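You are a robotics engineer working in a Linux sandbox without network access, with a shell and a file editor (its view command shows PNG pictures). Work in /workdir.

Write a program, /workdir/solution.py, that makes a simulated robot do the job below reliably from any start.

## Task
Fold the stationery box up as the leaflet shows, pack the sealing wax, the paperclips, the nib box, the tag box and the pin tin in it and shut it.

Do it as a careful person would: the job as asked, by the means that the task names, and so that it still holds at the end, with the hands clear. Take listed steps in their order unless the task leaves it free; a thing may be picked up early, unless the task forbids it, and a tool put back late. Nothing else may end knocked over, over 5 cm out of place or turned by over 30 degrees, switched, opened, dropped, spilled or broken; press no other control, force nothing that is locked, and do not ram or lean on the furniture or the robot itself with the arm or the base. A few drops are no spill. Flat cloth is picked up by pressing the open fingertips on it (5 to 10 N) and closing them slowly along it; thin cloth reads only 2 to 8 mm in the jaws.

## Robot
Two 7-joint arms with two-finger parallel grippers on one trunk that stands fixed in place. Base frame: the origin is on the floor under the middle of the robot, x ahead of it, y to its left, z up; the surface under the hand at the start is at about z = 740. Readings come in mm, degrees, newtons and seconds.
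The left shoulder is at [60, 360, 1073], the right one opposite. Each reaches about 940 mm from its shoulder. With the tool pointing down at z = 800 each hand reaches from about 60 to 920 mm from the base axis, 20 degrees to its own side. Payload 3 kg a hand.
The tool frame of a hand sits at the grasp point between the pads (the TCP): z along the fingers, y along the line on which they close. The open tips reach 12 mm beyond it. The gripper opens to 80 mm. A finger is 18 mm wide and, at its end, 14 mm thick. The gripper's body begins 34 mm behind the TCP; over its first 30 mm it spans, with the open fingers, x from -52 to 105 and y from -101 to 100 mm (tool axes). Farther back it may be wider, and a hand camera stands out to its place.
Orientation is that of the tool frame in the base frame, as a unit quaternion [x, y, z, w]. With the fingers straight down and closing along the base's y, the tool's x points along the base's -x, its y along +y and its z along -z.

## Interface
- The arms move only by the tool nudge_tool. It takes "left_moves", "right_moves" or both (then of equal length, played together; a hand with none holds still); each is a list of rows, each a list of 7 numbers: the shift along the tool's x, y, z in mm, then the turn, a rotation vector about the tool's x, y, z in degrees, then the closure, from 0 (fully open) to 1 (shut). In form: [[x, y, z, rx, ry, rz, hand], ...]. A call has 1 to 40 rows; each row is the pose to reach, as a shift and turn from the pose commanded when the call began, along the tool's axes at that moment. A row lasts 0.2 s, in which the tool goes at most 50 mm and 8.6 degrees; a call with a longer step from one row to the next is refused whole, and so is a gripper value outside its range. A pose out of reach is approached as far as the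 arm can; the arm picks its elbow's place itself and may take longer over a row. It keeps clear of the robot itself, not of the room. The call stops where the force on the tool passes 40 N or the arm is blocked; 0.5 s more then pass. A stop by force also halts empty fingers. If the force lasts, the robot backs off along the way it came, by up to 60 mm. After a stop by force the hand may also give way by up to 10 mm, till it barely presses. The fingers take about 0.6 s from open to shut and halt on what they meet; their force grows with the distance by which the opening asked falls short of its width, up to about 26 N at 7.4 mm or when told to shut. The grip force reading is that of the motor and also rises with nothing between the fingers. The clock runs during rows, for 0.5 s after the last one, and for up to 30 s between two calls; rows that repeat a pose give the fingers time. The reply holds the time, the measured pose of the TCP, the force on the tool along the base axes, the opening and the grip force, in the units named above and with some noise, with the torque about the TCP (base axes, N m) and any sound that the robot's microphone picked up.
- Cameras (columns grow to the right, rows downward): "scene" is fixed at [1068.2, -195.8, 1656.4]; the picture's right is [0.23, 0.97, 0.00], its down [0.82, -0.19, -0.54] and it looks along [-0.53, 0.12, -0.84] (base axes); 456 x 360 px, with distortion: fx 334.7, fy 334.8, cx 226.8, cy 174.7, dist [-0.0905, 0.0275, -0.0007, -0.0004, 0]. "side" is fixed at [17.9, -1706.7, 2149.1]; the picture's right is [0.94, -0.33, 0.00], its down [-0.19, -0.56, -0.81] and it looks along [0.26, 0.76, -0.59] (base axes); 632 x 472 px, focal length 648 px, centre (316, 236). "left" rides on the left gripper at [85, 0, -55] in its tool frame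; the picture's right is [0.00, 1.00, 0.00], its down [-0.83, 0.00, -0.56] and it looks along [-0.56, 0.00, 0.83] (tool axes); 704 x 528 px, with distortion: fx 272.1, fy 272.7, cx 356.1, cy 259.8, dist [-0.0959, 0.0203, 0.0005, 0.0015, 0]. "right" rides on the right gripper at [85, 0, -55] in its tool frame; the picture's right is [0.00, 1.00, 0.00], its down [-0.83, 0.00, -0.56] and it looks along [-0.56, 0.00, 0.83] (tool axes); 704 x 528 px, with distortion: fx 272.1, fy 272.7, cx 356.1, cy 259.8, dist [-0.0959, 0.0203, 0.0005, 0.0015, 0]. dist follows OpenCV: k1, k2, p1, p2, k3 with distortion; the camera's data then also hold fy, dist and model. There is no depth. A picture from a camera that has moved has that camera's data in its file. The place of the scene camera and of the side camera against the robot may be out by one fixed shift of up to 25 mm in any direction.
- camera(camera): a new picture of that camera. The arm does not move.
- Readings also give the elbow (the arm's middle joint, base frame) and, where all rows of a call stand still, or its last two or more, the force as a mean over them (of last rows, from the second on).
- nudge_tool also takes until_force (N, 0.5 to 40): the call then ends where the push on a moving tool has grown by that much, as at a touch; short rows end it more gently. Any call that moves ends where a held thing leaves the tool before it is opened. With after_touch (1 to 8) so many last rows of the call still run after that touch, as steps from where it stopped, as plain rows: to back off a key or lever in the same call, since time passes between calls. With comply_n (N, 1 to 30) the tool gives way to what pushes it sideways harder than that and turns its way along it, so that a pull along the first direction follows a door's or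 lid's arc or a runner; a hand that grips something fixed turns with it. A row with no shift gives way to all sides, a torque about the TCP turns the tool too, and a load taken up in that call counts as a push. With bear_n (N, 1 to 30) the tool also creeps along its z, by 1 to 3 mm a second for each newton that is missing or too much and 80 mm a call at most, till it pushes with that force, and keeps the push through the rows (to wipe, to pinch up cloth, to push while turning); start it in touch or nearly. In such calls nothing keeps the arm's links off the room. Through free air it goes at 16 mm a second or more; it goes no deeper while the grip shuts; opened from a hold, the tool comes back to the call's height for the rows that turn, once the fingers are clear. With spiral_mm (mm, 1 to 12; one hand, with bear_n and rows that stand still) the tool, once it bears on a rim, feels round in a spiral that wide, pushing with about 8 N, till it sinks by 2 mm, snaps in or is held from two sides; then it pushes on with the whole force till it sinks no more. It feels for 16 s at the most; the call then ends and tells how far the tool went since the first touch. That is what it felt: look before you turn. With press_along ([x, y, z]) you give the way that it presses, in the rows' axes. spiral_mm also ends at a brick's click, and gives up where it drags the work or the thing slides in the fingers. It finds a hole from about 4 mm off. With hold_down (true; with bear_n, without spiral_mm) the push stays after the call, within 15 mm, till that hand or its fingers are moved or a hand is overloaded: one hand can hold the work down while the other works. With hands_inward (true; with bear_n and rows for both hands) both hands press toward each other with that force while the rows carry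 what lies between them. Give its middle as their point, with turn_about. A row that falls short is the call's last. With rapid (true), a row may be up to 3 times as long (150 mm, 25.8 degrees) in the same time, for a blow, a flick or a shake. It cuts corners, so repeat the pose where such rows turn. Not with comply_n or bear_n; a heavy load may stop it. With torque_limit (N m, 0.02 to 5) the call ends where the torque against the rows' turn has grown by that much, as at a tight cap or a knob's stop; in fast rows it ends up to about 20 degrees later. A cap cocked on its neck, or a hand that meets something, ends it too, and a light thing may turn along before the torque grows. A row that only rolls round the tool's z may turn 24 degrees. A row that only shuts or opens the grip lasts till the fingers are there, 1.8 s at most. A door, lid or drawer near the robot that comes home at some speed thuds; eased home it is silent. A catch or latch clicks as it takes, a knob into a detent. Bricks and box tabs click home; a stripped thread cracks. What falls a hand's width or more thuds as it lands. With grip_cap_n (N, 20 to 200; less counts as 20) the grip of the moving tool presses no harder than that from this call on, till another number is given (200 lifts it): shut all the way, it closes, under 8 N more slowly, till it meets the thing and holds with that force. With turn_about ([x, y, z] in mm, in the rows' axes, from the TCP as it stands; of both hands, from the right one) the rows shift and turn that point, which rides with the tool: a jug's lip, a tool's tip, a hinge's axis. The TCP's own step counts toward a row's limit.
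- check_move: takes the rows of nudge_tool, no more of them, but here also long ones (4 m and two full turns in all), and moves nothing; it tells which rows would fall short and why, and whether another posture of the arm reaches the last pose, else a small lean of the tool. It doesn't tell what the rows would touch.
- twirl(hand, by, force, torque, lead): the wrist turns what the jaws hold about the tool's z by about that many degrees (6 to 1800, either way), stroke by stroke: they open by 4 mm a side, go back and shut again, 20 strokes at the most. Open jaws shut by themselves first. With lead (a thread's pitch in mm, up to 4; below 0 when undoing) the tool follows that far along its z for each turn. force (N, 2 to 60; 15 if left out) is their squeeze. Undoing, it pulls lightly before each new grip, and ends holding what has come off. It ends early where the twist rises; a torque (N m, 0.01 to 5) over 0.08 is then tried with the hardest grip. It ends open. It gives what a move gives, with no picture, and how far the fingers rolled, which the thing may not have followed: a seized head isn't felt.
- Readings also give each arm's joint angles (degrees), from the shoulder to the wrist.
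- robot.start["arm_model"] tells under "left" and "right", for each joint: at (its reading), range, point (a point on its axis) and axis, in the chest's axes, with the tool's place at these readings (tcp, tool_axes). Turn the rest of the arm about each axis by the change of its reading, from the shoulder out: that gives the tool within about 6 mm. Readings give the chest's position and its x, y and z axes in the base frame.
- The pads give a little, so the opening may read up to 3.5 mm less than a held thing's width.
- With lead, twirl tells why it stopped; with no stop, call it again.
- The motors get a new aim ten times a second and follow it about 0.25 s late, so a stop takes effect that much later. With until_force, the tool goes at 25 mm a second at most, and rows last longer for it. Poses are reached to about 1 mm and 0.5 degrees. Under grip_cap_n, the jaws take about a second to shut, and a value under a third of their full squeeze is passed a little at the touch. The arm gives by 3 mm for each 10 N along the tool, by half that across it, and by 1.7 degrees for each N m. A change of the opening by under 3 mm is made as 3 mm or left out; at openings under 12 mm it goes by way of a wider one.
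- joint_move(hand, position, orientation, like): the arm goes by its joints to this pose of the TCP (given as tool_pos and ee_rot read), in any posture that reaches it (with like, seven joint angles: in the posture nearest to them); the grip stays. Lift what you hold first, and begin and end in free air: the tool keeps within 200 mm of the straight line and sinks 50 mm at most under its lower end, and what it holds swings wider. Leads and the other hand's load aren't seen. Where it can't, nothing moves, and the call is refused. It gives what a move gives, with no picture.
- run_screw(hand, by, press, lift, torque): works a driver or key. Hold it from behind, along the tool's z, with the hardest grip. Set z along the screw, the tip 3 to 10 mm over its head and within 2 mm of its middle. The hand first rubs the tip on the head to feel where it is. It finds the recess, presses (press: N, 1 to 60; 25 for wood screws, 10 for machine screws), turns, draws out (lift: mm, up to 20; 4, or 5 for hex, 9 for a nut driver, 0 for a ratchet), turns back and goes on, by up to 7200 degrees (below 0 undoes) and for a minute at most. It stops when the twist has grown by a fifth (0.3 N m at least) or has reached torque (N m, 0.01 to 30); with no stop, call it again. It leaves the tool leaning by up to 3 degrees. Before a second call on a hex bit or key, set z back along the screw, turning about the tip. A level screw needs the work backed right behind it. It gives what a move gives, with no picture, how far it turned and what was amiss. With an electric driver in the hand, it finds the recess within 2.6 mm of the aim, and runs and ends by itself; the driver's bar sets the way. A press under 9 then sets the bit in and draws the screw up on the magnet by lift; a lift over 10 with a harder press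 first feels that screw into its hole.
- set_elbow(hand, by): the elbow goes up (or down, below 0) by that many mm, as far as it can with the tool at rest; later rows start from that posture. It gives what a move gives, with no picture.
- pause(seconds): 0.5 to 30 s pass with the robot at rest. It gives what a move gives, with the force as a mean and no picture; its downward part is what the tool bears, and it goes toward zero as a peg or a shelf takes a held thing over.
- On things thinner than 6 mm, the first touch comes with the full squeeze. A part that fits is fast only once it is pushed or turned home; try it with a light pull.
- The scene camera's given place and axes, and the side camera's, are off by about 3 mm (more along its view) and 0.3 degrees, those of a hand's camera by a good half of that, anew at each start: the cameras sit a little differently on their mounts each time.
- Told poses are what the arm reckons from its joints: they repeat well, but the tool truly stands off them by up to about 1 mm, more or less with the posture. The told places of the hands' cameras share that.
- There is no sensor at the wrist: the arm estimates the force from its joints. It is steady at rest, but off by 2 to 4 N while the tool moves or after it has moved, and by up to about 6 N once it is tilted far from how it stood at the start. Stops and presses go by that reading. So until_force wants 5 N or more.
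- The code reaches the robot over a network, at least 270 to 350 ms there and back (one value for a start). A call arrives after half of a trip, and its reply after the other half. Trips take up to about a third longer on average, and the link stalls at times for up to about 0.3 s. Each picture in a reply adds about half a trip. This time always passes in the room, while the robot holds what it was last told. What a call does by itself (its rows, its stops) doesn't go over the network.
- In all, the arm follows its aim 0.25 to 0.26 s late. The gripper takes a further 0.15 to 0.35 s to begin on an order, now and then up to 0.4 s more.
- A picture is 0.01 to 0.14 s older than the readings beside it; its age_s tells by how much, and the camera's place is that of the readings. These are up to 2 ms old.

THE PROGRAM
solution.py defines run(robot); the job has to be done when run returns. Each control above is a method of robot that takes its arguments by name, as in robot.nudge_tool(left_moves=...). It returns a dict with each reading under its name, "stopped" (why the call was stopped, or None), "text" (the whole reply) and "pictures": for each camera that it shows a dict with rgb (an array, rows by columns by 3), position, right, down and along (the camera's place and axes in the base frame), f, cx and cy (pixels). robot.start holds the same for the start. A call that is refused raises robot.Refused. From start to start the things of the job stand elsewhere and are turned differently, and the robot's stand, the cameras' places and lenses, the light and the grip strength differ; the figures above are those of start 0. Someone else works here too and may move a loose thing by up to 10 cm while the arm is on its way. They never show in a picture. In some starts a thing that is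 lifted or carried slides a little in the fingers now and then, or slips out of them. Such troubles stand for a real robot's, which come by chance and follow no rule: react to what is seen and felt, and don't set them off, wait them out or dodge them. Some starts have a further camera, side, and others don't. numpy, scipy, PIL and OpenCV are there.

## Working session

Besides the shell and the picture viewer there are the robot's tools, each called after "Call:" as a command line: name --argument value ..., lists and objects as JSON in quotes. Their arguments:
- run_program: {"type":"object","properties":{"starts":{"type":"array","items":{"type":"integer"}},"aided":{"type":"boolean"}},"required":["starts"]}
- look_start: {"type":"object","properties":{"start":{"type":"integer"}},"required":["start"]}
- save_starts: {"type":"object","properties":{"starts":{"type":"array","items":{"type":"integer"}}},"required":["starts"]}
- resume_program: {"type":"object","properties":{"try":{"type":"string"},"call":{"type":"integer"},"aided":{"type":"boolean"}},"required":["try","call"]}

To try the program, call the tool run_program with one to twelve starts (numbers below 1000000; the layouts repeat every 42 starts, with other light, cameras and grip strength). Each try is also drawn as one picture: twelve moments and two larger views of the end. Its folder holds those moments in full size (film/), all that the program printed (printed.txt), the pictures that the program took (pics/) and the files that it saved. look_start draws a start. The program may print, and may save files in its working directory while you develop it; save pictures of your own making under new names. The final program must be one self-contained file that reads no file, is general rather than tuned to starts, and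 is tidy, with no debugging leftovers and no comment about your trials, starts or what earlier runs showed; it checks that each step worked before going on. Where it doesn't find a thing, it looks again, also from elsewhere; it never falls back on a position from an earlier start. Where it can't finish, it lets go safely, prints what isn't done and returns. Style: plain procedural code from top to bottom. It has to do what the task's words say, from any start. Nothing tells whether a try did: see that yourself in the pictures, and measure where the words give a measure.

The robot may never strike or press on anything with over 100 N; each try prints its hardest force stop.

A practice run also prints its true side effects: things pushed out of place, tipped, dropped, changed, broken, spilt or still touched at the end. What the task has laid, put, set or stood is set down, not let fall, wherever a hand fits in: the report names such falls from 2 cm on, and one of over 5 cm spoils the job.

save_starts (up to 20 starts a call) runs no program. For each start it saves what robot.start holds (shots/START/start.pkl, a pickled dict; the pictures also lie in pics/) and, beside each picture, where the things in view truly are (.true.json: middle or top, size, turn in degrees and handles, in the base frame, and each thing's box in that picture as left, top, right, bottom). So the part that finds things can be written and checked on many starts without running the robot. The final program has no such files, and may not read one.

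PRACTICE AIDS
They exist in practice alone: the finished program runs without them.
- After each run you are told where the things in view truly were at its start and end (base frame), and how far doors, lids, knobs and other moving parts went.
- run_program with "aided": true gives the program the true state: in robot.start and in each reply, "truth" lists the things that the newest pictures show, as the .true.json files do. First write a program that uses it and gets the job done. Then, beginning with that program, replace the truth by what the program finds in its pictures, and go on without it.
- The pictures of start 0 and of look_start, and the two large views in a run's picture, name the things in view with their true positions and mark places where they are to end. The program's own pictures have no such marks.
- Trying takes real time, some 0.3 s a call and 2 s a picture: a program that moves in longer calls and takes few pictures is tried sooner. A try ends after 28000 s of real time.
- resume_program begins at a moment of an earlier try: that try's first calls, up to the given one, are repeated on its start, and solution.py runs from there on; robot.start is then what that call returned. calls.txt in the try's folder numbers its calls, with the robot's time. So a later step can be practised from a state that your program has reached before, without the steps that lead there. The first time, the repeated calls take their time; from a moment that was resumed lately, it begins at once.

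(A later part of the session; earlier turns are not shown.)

Call:
run_program --starts '[0,1,22,38]' --aided true

```text
start 0: the program ran to its end; ended at 1159 s after 509 calls; force stops 0; side effects: none; picture: runs/077_start0/film.png
truly, at the start (base frame, mm): stationery box middle [556.0, -35.0, 741.0], turned -8.0 degrees; sealing wax middle [571.0, -381.0, 749.0], turned -118.0 degrees; stationery box inside top [556.0, -33.0, 743.0], turned -8.0 degrees; paperclips middle [728.0, -227.0, 750.0], turned -100.0 degrees; nib box middle [554.0, 385.0, 749.0], turned 87.0 degrees; tag box middle [782.0, 302.0, 749.0], turned -51.0 degrees; pin tin middle [695.0, -416.0, 750.0], turned -120.0 degrees; stationery box lid middle [586.0, 169.0, 741.0], turned to 0.0 degrees (shut 90.0, open 0.0); stationery box back wall middle [571.0, 70.0, 741.0], turned to -0.0 degrees (shut 90.0, open 0.0); stationery box left lid wing middle [477.0, 188.0, 741.0], turned to 0.0 degrees (shut 90.0, open 0.0); stationery box left back ear middle [452.0, 87.0, 741.0], turned to 0.0 degrees (shut 90.0, open 0.0); stationery box inner wall middle [532.0, -193.0, 741.0], turned to 0.0 degrees (shut 90.0, open 0.0); stationery box lid flap middle [599.0, 264.0, 741.0], turned to 0.0 degrees (shut 90.0, open 0.0); stationery box wall top middle [536.0, -166.0, 741.0], turned to -0.0 degrees (shut 90.0, open 0.0); stationery box right lid wing middle [695.0, 156.0, 741.0], turned to 0.0 degrees (shut 90.0, open 0.0); stationery box right back ear middle [690.0, 52.0, 741.0], turned to 0.0 degrees (shut 90.0, open 0.0)
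truly, at the end (base frame, mm): stationery box middle [546.0, -82.0, 741.0], turned 3.0 degrees; sealing wax middle [506.0, -85.0, 752.0], turned -178.0 degrees; stationery box inside top [545.0, -80.0, 743.0], turned 3.0 degrees; paperclips middle [514.0, -44.0, 753.0], turned 4.0 degrees; nib box middle [512.0, -125.0, 752.0], turned 2.0 degrees; tag box middle [592.0, -99.0, 752.0], turned -87.0 degrees; pin tin middle [589.0, -41.0, 753.0], turned -75.0 degrees; stationery box lid flap middle [534.0, 143.0, 887.0], turned to 78.8 degrees (shut 90.0, open 0.0); stationery box wall top middle [549.0, -161.0, 790.0], turned to 80.3 degrees (shut 90.0, open 0.0); stationery box lid middle [537.0, 96.0, 820.0], turned to 5.5 degrees (shut 90.0, open 0.0); stationery box right lid wing middle [628.0, 90.0, 836.0], turned to 93.7 degrees (shut 90.0, open 0.0); stationery box left lid wing middle [445.0, 81.0, 836.0], turned to 89.6 degrees (shut 90.0, open 0.0); stationery box front wall middle [550.0, -164.0, 766.0], turned to 89.5 degrees (shut 90.0, open 0.0); stationery box inner wall middle [549.0, -157.0, 767.0], turned to 98.8 degrees (shut 90.0, open 0.0); stationery box left front ear middle [482.0, -164.0, 766.0], turned to 89.6 degrees (shut 90.0, open 0.0); stationery box right front ear middle [617.0, -157.0, 766.0], turned to 89.8 degrees (shut 90.0, open 0.0)
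truly, parts that move: stationery box lid turns from 90 (shut) to 0 (open) degrees: 0 at the start, -0.1 to 20.8 on the way, 5.5 at the end; stationery box back wall turns from 90 (shut) to 0 (open) degrees: -0 at the start, -0.1 to 38.9 on the way, 35.8 at the end; stationery box left lid wing turns from 90 (shut) to 0 (open) degrees: 0 at the start, 0 to 154.9 on the way, 89.6 at the end; stationery box left back ear turns from 90 (shut) to 0 (open) degrees: 0 at the start, -38.9 to 149 on the way, 87.2 at the end; stationery box inner wall turns from 90 (shut) to 0 (open) degrees: 0 at the start, -0.4 to 112.3 on the way, 98.8 at the end; stationery box lid flap turns from 90 (shut) to 0 (open) degrees: 0 at the start, 0 to 134.8 on the way, 78.8 at the end; stationery box wall top turns from 90 (shut) to 0 (open) degrees: -0 at the start, -0.1 to 97.7 on the way, 80.3 at the end; stationery box right lid wing turns from 90 (shut) to 0 (open) degrees: 0 at the start, 0 to 159.3 on the way, 93.7 at the end

start 1: the program ran to its end; ended at 1048 s after 465 calls; force stops 1, the hardest at 40 N; side effects: none; picture: runs/077_start1/film.png
truly, at the start (base frame, mm): stationery box middle [680.0, 249.0, 741.0], turned 123.0 degrees; sealing wax middle [653.0, -180.0, 749.0], turned -36.0 degrees; stationery box inside top [679.0, 249.0, 743.0], turned 123.0 degrees; paperclips middle [541.0, -265.0, 750.0], turned 150.0 degrees; nib box middle [599.0, 535.0, 749.0], turned -177.0 degrees; tag box middle [812.0, 535.0, 749.0], turned -45.0 degrees; pin tin middle [738.0, -334.0, 750.0], turned 60.0 degrees; stationery box right side middle [614.0, 351.0, 741.0], turned to 0.0 degrees (shut 90.0, open 0.0); stationery box right back ear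 middle [526.0, 293.0, 741.0], turned to 0.0 degrees (shut 90.0, open 0.0); stationery box right front ear middle [704.0, 409.0, 741.0], turned to -0.0 degrees (shut 90.0, open 0.0); stationery box back wall middle [592.0, 192.0, 741.0], turned to -0.0 degrees (shut 90.0, open 0.0); stationery box left lid wing middle [565.0, 43.0, 741.0], turned to 0.0 degrees (shut 90.0, open 0.0); stationery box right lid wing middle [444.0, 228.0, 741.0], turned to 0.0 degrees (shut 90.0, open 0.0); stationery box front wall middle [769.0, 307.0, 741.0], turned to -0.0 degrees (shut 90.0, open 0.0); stationery box wall top middle [792.0, 322.0, 741.0], turned to -0.0 degrees (shut 90.0, open 0.0); stationery box lid middle [507.0, 137.0, 741.0], turned to -0.0 degrees (shut 90.0, open 0.0)
truly, at the end (base frame, mm): stationery box middle [620.0, 73.0, 741.0], turned 179.0 degrees; stationery box inside top [620.0, 71.0, 743.0], turned 179.0 degrees; paperclips middle [585.0, 110.0, 762.0], turned 179.0 degrees; nib box middle [583.0, 30.0, 752.0], turned 179.0 degrees; tag box middle [664.0, 46.0, 752.0], turned -91.0 degrees; stationery box wall top middle [622.0, 152.0, 790.0], turned to 80.0 degrees (shut 90.0, open 0.0); stationery box right front ear middle [554.0, 153.0, 766.0], turned to 89.6 degrees (shut 90.0, open 0.0); stationery box lid flap middle [621.0, 143.0, 775.0], turned to 88.5 degrees (shut 90.0, open 0.0); stationery box front wall middle [622.0, 155.0, 766.0], turned to 89.5 degrees (shut 90.0, open 0.0); stationery box inner wall middle [622.0, 148.0, 767.0], turned to 99.0 degrees (shut 90.0, open 0.0); stationery box lid middle [620.0, 66.0, 792.0], turned to 90.7 degrees (shut 90.0, open 0.0); stationery box right lid wing middle [528.0, 72.0, 774.0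], turned to 89.4 degrees (shut 90.0, open 0.0); stationery box right side middle [523.0, 75.0, 766.0], turned to 89.9 degrees (shut 90.0, open 0.0); stationery box left front ear middle [689.0, 150.0, 766.0], turned to 89.6 degrees (shut 90.0, open 0.0); stationery box left lid wing middle [710.0, 67.0, 774.0], turned to 94.6 degrees (shut 90.0, open 0.0); stationery box right back ear middle [549.0, -4.0, 765.0], turned to 89.4 degrees (shut 90.0, open 0.0)
truly, parts that move: stationery box right side turns from 90 (shut) to 0 (open) degrees: 0 at the start, 0 to 150.3 on the way, 89.9 at the end; stationery box right back ear turns from 90 (shut) to 0 (open) degrees: 0 at the start, -43.4 to 148.5 on the way, 89.4 at the end; stationery box right front ear turns from 90 (shut) to 0 (open) degrees: -0 at the start, -37.3 to 148.6 on the way, 89.6 at the end; stationery box back wall turns from 90 (shut) to 0 (open) degrees: -0 at the start, -0.1 to 90.5 on the way, 87.2 at the end; stationery box left lid wing turns from 90 (shut) to 0 (open) degrees: 0 at the start, 0 to 160.9 on the way, 94.6 at the end; stationery box right lid wing turns from 90 (shut) to 0 (open) degrees: 0 at the start, 0 to 160.7 on the way, 89.4 at the end; stationery box front wall turns from 90 (shut) to 0 (open) degrees: -0 at the start, -0 to 90.5 on the way, 89.5 at the end; stationery box wall top turns from 90 (shut) to 0 (open) degrees: -0 at the start, -0.1 to 98.2 on the way, 80 at the end

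start 22: the program ran to its end; ended at 1151 s after 527 calls; force stops 0; side effects: none; picture: runs/077_start22/film.png
truly, at the start (base frame, mm): stationery box middle [700.0, -35.0, 741.0], turned -12.0 degrees; sealing wax middle [564.0, -255.0, 749.0], turned 148.0 degrees; stationery box inside top [700.0, -33.0, 743.0], turned -12.0 degrees; paperclips middle [721.0, -416.0, 750.0], turned -105.0 degrees; nib box middle [564.0, 213.0, 749.0], turned -131.0 degrees; tag box middle [637.0, 330.0, 749.0], turned -32.0 degrees; pin tin middle [539.0, -340.0, 750.0], turned -161.0 degrees; stationery box inner wall middle [666.0, -191.0, 741.0], turned to 0.0 degrees (shut 90.0, open 0.0); stationery box left lid wing middle [636.0, 193.0, 741.0], turned to 0.0 degrees (shut 90.0, open 0.0); stationery box wall top middle [672.0, -165.0, 741.0], turned to -0.0 degrees (shut 90.0, open 0.0); stationery box left back ear middle [604.0, 93.0, 741.0], turned to 0.0 degrees (shut 90.0, open 0.0); stationery box front wall middle [678.0, -138.0, 741.0], turned to -0.0 degrees (shut 90.0, open 0.0); stationery box left front ear middle [559.0, -114.0, 741.0], turned to -0.0 degrees (shut 90.0, open 0.0); stationery box lid middle [743.0, 167.0, 741.0], turned to 0.0 degrees (shut 90.0, open 0.0); stationery box right front ear middle [795.0, -165.0, 741.0], turned to -0.0 degrees (shut 90.0, open 0.0); stationery box lid flap middle [764.0, 261.0, 741.0], turned to 0.0 degrees (shut 90.0, open 0.0)
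truly, at the end (base frame, mm): stationery box middle [664.0, -100.0, 741.0], turned 10.0 degrees; sealing wax middle [566.0, -441.0, 749.0], turned 148.0 degrees; stationery box inside top [664.0, -98.0, 743.0], turned 10.0 degrees; paperclips middle [721.0, -416.0, 750.0], turned -105.0 degrees; nib box middle [740.0, 344.0, 749.0], turned -131.0 degrees; tag box middle [708.0, -114.0, 752.0], turned -84.0 degrees; pin tin middle [681.0, -51.0, 753.0], turned -113.0 degrees; stationery box lid flap middle [624.0, 134.0, 875.0], turned to 78.5 degrees (shut 90.0, open 0.0); stationery box left lid wing middle [544.0, 58.0, 829.0], turned to 89.7 degrees (shut 90.0, open 0.0); stationery box left front ear middle [611.0, -189.0, 766.0], turned to 89.6 degrees (shut 90.0, open 0.0); stationery box wall top middle [677.0, -177.0, 790.0], turned to 78.6 degrees (shut 90.0, open 0.0); stationery box lid middle [633.0, 82.0, 812.0], turned to 4.7 degrees (shut 90.0, open 0.0); stationery box left side middle [569.0, -116.0, 766.0], turned to 90.0 degrees (shut 90.0, open 0.0); stationery box inner wall middle [676.0, -174.0, 767.0], turned to 100.4 degrees (shut 90.0, open 0.0); stationery box front wall middle [677.0, -181.0, 766.0], turned to 89.5 degrees (shut 90.0, open 0.0); stationery box right lid wing middle [724.0, 88.0, 829.0], turned to 93.9 degrees (shut 90.0, open 0.0)
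truly, parts that move: stationery box inner wall turns from 90 (shut) to 0 (open) degrees: 0 at the start, 0 to 117.6 on the way, 100.4 at the end; stationery box left lid wing turns from 90 (shut) to 0 (open) degrees: 0 at the start, 0 to 159.5 on the way, 89.7 at the end; stationery box wall top turns from 90 (shut) to 0 (open) degrees: -0 at the start, -0.1 to 98.5 on the way, 78.6 at the end; stationery box left back ear turns from 90 (shut) to 0 (open) degrees: 0 at the start, -40.5 to 150.1 on the way, 88 at the end; stationery box front wall turns from 90 (shut) to 0 (open) degrees: -0 at the start, -0 to 90.6 on the way, 89.5 at the end; stationery box left front ear turns from 90 (shut) to 0 (open) degrees: -0 at the start, -36 to 149.5 on the way, 89.6 at the end; stationery box lid turns from 90 (shut) to 0 (open) degrees: 0 at the start, 0 to 20.4 on the way, 4.7 at the end; stationery box right front ear turns from 90 (shut) to 0 (open) degrees: -0 at the start, -36.4 to 145.2 on the way, 89.6 at the end

start 38: the program ran to its end; ended at 977 s after 434 calls; force stops 0; side effects: none; picture: runs/077_start38/film.png
truly, at the start (base frame, mm): stationery box middle [559.0, 320.0, 741.0], turned 170.0 degrees; sealing wax middle [617.0, -61.0, 749.0], turned 21.0 degrees; stationery box inside top [558.0, 319.0, 743.0], turned 170.0 degrees; paperclips middle [460.0, -64.0, 750.0], turned -83.0 degrees; nib box middle [658.0, 584.0, 749.0], turned -90.0 degrees; tag box middle [456.0, 565.0, 749.0], turned -29.0 degrees; pin tin middle [483.0, -297.0, 750.0], turned -143.0 degrees; stationery box lid flap middle [505.0, 23.0, 741.0], turned to 0.0 degrees (shut 90.0, open 0.0); stationery box right side middle [440.0, 342.0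, 741.0], turned to 0.0 degrees (shut 90.0, open 0.0); stationery box lid middle [522.0, 117.0, 741.0], turned to 0.0 degrees (shut 90.0, open 0.0); stationery box right back ear middle [421.0, 238.0, 741.0], turned to 0.0 degrees (shut 90.0, open 0.0); stationery box left lid wing middle [630.0, 94.0, 741.0], turned to 0.0 degrees (shut 90.0, open 0.0); stationery box right front ear middle [459.0, 447.0, 741.0], turned to -0.0 degrees (shut 90.0, open 0.0); stationery box right lid wing middle [413.0, 134.0, 741.0], turned to 0.0 degrees (shut 90.0, open 0.0); stationery box back wall middle [540.0, 216.0, 741.0], turned to -0.0 degrees (shut 90.0, open 0.0); stationery box front wall middle [578.0, 424.0, 741.0], turned to -0.0 degrees (shut 90.0, open 0.0)
truly, at the end (base frame, mm): stationery box middle [543.0, 70.0, 741.0], turned 177.0 degrees; sealing wax middle [506.0, 67.0, 752.0], turned -3.0 degrees; stationery box inside top [542.0, 68.0, 743.0], turned 177.0 degrees; paperclips middle [510.0, 110.0, 753.0], turned -3.0 degrees; nib box middle [504.0, 28.0, 752.0], turned 177.0 degrees; tag box middle [588.0, 43.0, 752.0], turned -93.0 degrees; pin tin middle [587.0, 100.0, 753.0], turned -103.0 degrees; stationery box wall top middle [546.0, 148.0, 790.0], turned to 78.9 degrees (shut 90.0, open 0.0); stationery box front wall middle [546.0, 152.0, 766.0], turned to 89.5 degrees (shut 90.0, open 0.0); stationery box inner wall middle [546.0, 145.0, 767.0], turned to 100.1 degrees (shut 90.0, open 0.0); stationery box lid flap middle [546.0, 140.0, 765.0], turned to 85.3 degrees (shut 90.0, open 0.0); stationery box right front ear middle [479.0, 151.0, 766.0], turned to 89.6 degrees (shut 90.0, open 0.0); stationery box left front ear middle [614.0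, 145.0, 766.0], turned to 89.6 degrees (shut 90.0, open 0.0); stationery box lid middle [542.0, 63.0, 787.0], turned to 94.5 degrees (shut 90.0, open 0.0); stationery box right lid wing middle [450.0, 70.0, 768.0], turned to 89.2 degrees (shut 90.0, open 0.0); stationery box right side middle [446.0, 75.0, 766.0], turned to 89.8 degrees (shut 90.0, open 0.0)
truly, parts that move: stationery box lid flap turns from 90 (shut) to 0 (open) degrees: 0 at the start, 0 to 134.8 on the way, 85.3 at the end; stationery box right side turns from 90 (shut) to 0 (open) degrees: 0 at the start, 0 to 149.8 on the way, 89.8 at the end; stationery box lid turns from 90 (shut) to 0 (open) degrees: 0 at the start, 0 to 94.5 on the way, 94.5 at the end; stationery box right back ear turns from 90 (shut) to 0 (open) degrees: 0 at the start, -41.5 to 147.3 on the way, 86.3 at the end; stationery box left lid wing turns from 90 (shut) to 0 (open) degrees: 0 at the start, 0 to 157.4 on the way, 92 at the end; stationery box right front ear turns from 90 (shut) to 0 (open) degrees: -0 at the start, -36.8 to 147.4 on the way, 89.6 at the end; stationery box right lid wing turns from 90 (shut) to 0 (open) degrees: 0 at the start, 0 to 151.9 on the way, 89.2 at the end; stationery box back wall turns from 90 (shut) to 0 (open) degrees: -0 at the start, -0.7 to 89.8 on the way, 87.5 at the end
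```

```bash
cd /workdir; cat > brief.sh <<'E'
#!/bin/bash
for d in $(ls -d /workdir/runs/* | sort -V | tail -${1:-1}); do echo "## $d"; grep -E "${2:-^   !|MARK|Trying|Stopped|Error|Refused|HELD|MISSING|folded,|failed}" $d/log.txt | sed -e 's/approached as far as the arm can//' -e 's/; the commanded pose.*//' -e 's/ \[[-0-9 ]*\] \[[-0-9 ]*\]$//' | cut -c1-170 | awk '/^MARK/{printf "%s:%s ",$2,substr($4,1,5);m=1;next}{if(m)print "";m=0;print}'; echo; done
E
chmod +x brief.sh; ./brief.sh 4
```

```text
## /workdir/runs/077_start0
25:make_ 41:make_ 50:place 59:place 68:place 78:place 98:fold 118:fold 134:fold 150:fold 176:fold 
   ! 192 ['heard: click, click']
196:fold 215:fold 234:fold 254:fold 277:fold 
HELD tag box [0.7 -3.2 -20.3] [0.8 -4.5 -4.0] 0
296:pack_ 
HELD pin tin [-0.0 1.6 -17.9] [0.2 3.5 -1.1] 0
315:pack_ 
HELD sealing wax [0.4 1.0 -18.5] [1.2 1.2 -2.5] 0
334:pack_ 
HELD nib box [0.6 -1.7 -19.0] [0.9 -2.1 -1.4] 0
   ! 351 ['right hand out of reach, : row 7 (row 7: the arm would meet the other arm; short by 9.0 mm and 0.0 degrees)']
354:pack_ 
HELD paperclips [-4.2 3.9 -20.5] [-4.4 4.5 -3.5] 0
373:pack_ 
   ! 379 ["stopped in row 4 (right hand): the force on the tool changed by as much as was asked
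HELD paperclips [-0.6 8.0 -20.6] [-0.9 5.4 -4.4] 0
392:pack_ 
   ! 398 ["stopped in row 4 (left hand): the force on the tool changed by as much as was asked
   ! 399 ["stopped in row 6 (left hand): the force on the tool changed by as much as was asked
Trying again: a finger met something beside the tag box.
402:pack_ 
HELD paperclips [-4.7 6.4 -19.7] [-4.3 5.2 -3.5] 0
421:pack_ 
HELD tag box [0.6 -8.4 -20.4] [0.3 -4.5 -3.9] 1
440:pack_ 
   ! 446 ["stopped in row 3 (left hand): the force on the tool changed by as much as was asked
HELD tag box [1.0 -5.2 -20.1] [0.5 -4.2 -3.7] 0
459:pack_ 
   ! 465 ["stopped in row 4 (left hand): the force on the tool changed by as much as was asked
HELD tag box [0.7 -9.2 -19.9] [0.4 -4.5 -3.3] 0
478:pack_ 
   ! 484 ["stopped in row 4 (left hand): the force on the tool changed by as much as was asked
   ! 485 ["stopped in row 6 (left hand): the force on the tool changed by as much as was asked
Trying again: a finger met something beside the tag box.
488:pack_ 
   ! 494 ["stopped in row 4 (left hand): the force on the tool changed by as much as was asked
   ! 495 ["stopped in row 5 (left hand): the force on the tool changed by as much as was asked
Trying again: a finger met something beside the tag box.
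498:pack_ 
   ! 504 ["stopped in row 4 (left hand): the force on the tool changed by as much as was asked
   ! 505 ["stopped in row 4 (left hand): the force on the tool changed by as much as was asked
Trying again: a finger met something beside the tag box.
508:pack_ 
Stopped, because the tag box is not in its place in the box. Not done: packing it, shutting it.

## /workdir/runs/077_start1
25:make_ 41:make_ 57:make_ 67:place 76:place 85:place 94:place 104:place 114:place 133:fold 153:fold 169:fold 185:fold 211:fold 
   ! 227 ['heard: click, click']
231:fold 250:fold 
   ! 265 ['stopped in row 3 (right hand): the force on the tool passed its limit at 40 N (the readings are from after the stop)
Trying again: stopped in row 3 (right hand): the force on the tool passed its limit at 40 N (the readings are from after the stop)
270:fold 290:fold 309:fold 332:fold 
HELD tag box [0.2 -3.2 -19.3] [-0.2 -3.9 -3.4] 0
351:pack_ 
HELD pin tin [1.7 5.0 -19.8] [1.3 6.2 -3.6] 0
370:pack_ 
HELD sealing wax [1.2 -1.9 -18.4] [1.1 -0.8 -2.1] 0
389:pack_ 
HELD nib box [0.2 -1.7 -20.3] [-0.0 -2.6 -1.9] 0
408:pack_ 
HELD paperclips [1.8 3.3 -19.5] [2.0 4.3 -3.0] 0
   ! 421 ["stopped in row 11 (right hand): the force on the tool changed by as much as was asked
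   ! 422 ["stopped in row 6 (right hand): the force on the tool changed by as much as was asked
HELD paperclips [2.7 5.2 -20.8] [2.9 6.5 -4.1] 2
   ! 427 ["stopped in row 10 (right hand): the force on the tool changed by as much as was asked
   ! 428 ["stopped in row 5 (right hand): the force on the tool changed by as much as was asked
HELD paperclips [1.9 6.0 -21.9] [1.9 7.7 -5.2] 3
   ! 433 ["stopped in row 10 (right hand): the force on the tool changed by as much as was asked
   ! 434 ["stopped in row 5 (right hand): the force on the tool changed by as much as was asked
Trying again: the paperclips does not go down into its place.
   ! 436 ["stopped in row 11 (right hand): the force on the tool changed by as much as was asked
   ! 437 ["stopped in row 5 (right hand): the force on the tool changed by as much as was asked
442:pack_ 
The box is folded, packed and shut.

## /workdir/runs/077_start22
25:make_ 41:make_ 57:make_ 66:place 76:place 85:place 95:place 104:place 120:make_ 140:fold 
LOOK failed the outline of the box is unclear
160:fold 176:fold 192:fold 219:fold 
   ! 235 ['heard: click, click']
239:fold 259:fold 279:fold 299:fold 322:fold 
HELD tag box [-0.4 -2.8 -19.6] [-0.1 -3.0 -2.6] 0
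341:pack_ 
HELD pin tin [0.1 4.2 -19.3] [0.3 5.8 -2.1] 0
360:pack_ 
   ! 366 ["stopped in row 4 (left hand): the force on the tool changed by as much as was asked
HELD tag box [0.4 -10.2 -21.8] [0.4 -5.6 -4.6] 1
   ! 373 ["stopped in row 10 (left hand): the force on the tool changed by as much as was asked
379:pack_ 
   ! 385 ["stopped in row 4 (left hand): the force on the tool changed by as much as was asked
HELD tag box [0.7 -10.2 -22.6] [1.0 -6.1 -5.0] 1
398:pack_ 
HELD tag box [1.2 -8.4 -22.2] [1.2 -6.0 -5.4] 3
417:pack_ 
HELD tag box [2.7 1.5 -23.0] [3.2 -1.6 2.8] 6
436:pack_ 
HELD tag box [0.8 -9.2 -20.8] [0.5 -6.0 -3.5] 6
455:pack_ 
HELD tag box [0.6 -7.1 -19.7] [1.0 -5.9 -2.8] 8
474:pack_ 
HELD tag box [1.9 -6.8 -19.3] [2.1 -5.5 -1.6] 10
493:pack_ 
HELD tag box [2.4 -6.2 -18.6] [2.8 -5.2 -0.7] 12
512:pack_ 
   ! 518 ["stopped in row 4 (left hand): the force on the tool changed by as much as was asked
   ! 521 ['left hand out of reach, : row 14 (row 14: the arm is stretched; short by 3.0 mm and 1.0 degrees)']
Trying again: out of reach.
   ! 522 ['left hand out of reach, : row 32 (row 32: the arm is stretched; short by 5.0 mm and 0.0 degrees)']
Stopped, because out of reach. Not done: packing it, shutting it.
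   ! 523 ["stopped in row 4 (left hand): the force on the tool changed by as much as was asked
   ! 524 ["stopped in row 3 (left hand): the force on the tool changed by as much as was asked

## /workdir/runs/077_start38
25:make_ 41:make_ 
Trying again: the sealing wax has moved.
48:make_ 64:make_ 74:place 84:place 93:place 103:place 122:fold 142:fold 158:fold 174:fold 201:fold 
   ! 217 ['heard: click, click']
221:fold 241:fold 
   ! 256 ['the right forearm leant on something, up to 8 N']
   ! 257 ['the right forearm leant on something, up to 9 N']
   ! 258 ['the right forearm leant on something, up to 9 N']
262:fold 282:fold 306:fold 
HELD tag box [0.6 -2.0 -20.1] [-0.4 -4.2 -3.2] 0
325:pack_ 
HELD pin tin [0.7 4.7 -20.9] [0.6 5.4 -4.8] 0
344:pack_ 
HELD sealing wax [0.7 0.8 -17.8] [0.1 0.4 -2.4] 0
363:pack_ 
   ! 369 ["stopped in row 3 (left hand): the force on the tool changed by as much as was asked
   ! 370 ["stopped in row 6 (left hand): the force on the tool changed by as much as was asked
Trying again: a finger met something beside the tag box.
373:pack_ 
HELD nib box [0.1 -2.6 -18.2] [-0.9 -2.7 -1.8] 0
392:pack_ 
HELD paperclips [1.0 4.0 -19.5] [0.3 3.0 -2.9] 0
411:pack_ 
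The box is folded, packed and shut.
```

```bash
cd /workdir && ls && wc -l src/*
```

```text
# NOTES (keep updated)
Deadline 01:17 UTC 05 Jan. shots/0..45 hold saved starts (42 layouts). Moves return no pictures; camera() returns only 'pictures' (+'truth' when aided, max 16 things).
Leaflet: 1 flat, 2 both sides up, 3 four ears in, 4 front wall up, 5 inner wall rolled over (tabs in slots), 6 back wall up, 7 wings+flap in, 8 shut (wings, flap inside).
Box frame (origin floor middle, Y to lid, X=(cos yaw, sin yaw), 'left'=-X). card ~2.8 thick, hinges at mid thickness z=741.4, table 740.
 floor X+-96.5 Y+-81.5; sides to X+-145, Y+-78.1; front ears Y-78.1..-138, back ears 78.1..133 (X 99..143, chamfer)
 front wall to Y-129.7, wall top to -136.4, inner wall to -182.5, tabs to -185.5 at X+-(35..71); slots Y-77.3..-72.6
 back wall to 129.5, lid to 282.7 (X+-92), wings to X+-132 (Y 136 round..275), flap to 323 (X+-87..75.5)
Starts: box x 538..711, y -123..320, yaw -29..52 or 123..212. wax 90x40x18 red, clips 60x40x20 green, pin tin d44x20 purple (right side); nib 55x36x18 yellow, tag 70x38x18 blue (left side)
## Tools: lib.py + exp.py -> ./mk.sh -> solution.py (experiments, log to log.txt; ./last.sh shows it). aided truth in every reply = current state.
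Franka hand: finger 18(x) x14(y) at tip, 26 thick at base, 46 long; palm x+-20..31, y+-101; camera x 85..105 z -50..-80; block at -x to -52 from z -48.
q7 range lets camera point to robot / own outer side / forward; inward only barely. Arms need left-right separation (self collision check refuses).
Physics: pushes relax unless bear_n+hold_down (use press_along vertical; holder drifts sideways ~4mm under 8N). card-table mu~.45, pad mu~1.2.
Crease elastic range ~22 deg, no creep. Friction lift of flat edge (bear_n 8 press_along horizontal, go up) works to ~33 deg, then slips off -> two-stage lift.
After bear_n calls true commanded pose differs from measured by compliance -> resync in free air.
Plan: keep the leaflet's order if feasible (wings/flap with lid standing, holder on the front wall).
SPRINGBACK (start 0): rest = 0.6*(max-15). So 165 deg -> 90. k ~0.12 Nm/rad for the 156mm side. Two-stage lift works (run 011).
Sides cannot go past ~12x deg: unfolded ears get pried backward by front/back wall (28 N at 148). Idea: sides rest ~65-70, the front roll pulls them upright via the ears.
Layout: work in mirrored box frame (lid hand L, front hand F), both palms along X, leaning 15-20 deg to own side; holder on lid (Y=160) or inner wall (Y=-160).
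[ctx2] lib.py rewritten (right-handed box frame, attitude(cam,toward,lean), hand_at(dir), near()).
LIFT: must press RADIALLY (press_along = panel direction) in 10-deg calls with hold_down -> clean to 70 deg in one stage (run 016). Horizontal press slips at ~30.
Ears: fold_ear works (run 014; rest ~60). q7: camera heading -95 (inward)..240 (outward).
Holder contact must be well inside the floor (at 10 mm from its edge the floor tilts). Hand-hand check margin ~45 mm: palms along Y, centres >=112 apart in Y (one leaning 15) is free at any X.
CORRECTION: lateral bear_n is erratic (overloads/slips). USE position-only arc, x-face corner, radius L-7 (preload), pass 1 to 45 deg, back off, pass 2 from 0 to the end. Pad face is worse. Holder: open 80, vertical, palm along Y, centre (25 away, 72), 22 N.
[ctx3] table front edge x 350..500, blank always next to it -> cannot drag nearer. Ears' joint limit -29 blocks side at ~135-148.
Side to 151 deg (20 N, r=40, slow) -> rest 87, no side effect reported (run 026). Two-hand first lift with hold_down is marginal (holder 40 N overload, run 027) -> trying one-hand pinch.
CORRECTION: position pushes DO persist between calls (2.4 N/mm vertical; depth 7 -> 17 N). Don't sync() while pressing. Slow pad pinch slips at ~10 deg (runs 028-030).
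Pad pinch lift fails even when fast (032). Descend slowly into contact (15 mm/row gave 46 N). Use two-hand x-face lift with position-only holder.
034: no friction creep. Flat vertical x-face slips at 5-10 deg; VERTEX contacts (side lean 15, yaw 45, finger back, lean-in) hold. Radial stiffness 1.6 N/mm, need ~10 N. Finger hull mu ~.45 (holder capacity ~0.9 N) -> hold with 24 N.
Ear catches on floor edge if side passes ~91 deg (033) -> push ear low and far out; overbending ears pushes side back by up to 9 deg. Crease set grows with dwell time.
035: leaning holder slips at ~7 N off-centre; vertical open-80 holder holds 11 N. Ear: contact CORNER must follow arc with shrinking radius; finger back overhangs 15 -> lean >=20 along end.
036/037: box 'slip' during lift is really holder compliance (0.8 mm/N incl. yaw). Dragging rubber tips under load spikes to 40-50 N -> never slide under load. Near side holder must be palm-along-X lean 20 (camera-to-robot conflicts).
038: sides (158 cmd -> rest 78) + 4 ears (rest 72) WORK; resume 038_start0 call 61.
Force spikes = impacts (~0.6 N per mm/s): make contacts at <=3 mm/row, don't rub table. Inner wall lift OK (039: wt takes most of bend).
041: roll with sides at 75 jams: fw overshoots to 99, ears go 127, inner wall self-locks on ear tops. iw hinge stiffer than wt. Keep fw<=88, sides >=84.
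[ctx4] dwell>=5s gives rest=0.6*max.
brief.sh
build.py
data.py
dev.py
exp.py
exp_049.py
exp_056.py
exp_059.py
exp_061.py
exp_070.py
exp_front.py
exp_front2.py
exp_sides.py
geo.py
last.sh
lay.py
lib.py
lib_old.py
m_drag.py
mk.sh
mont.py
packopt.py
pics
runs
shots
solution.py
src
start0
summ.py
tl.py
tp.py
tv.py
  141 src/10_model.py
  306 src/20_vision.py
  205 src/30_motion.py
  223 src/40_things.py
  255 src/50_fold.py
  125 src/60_pack.py
   23 src/90_run.py
 1278 total
```

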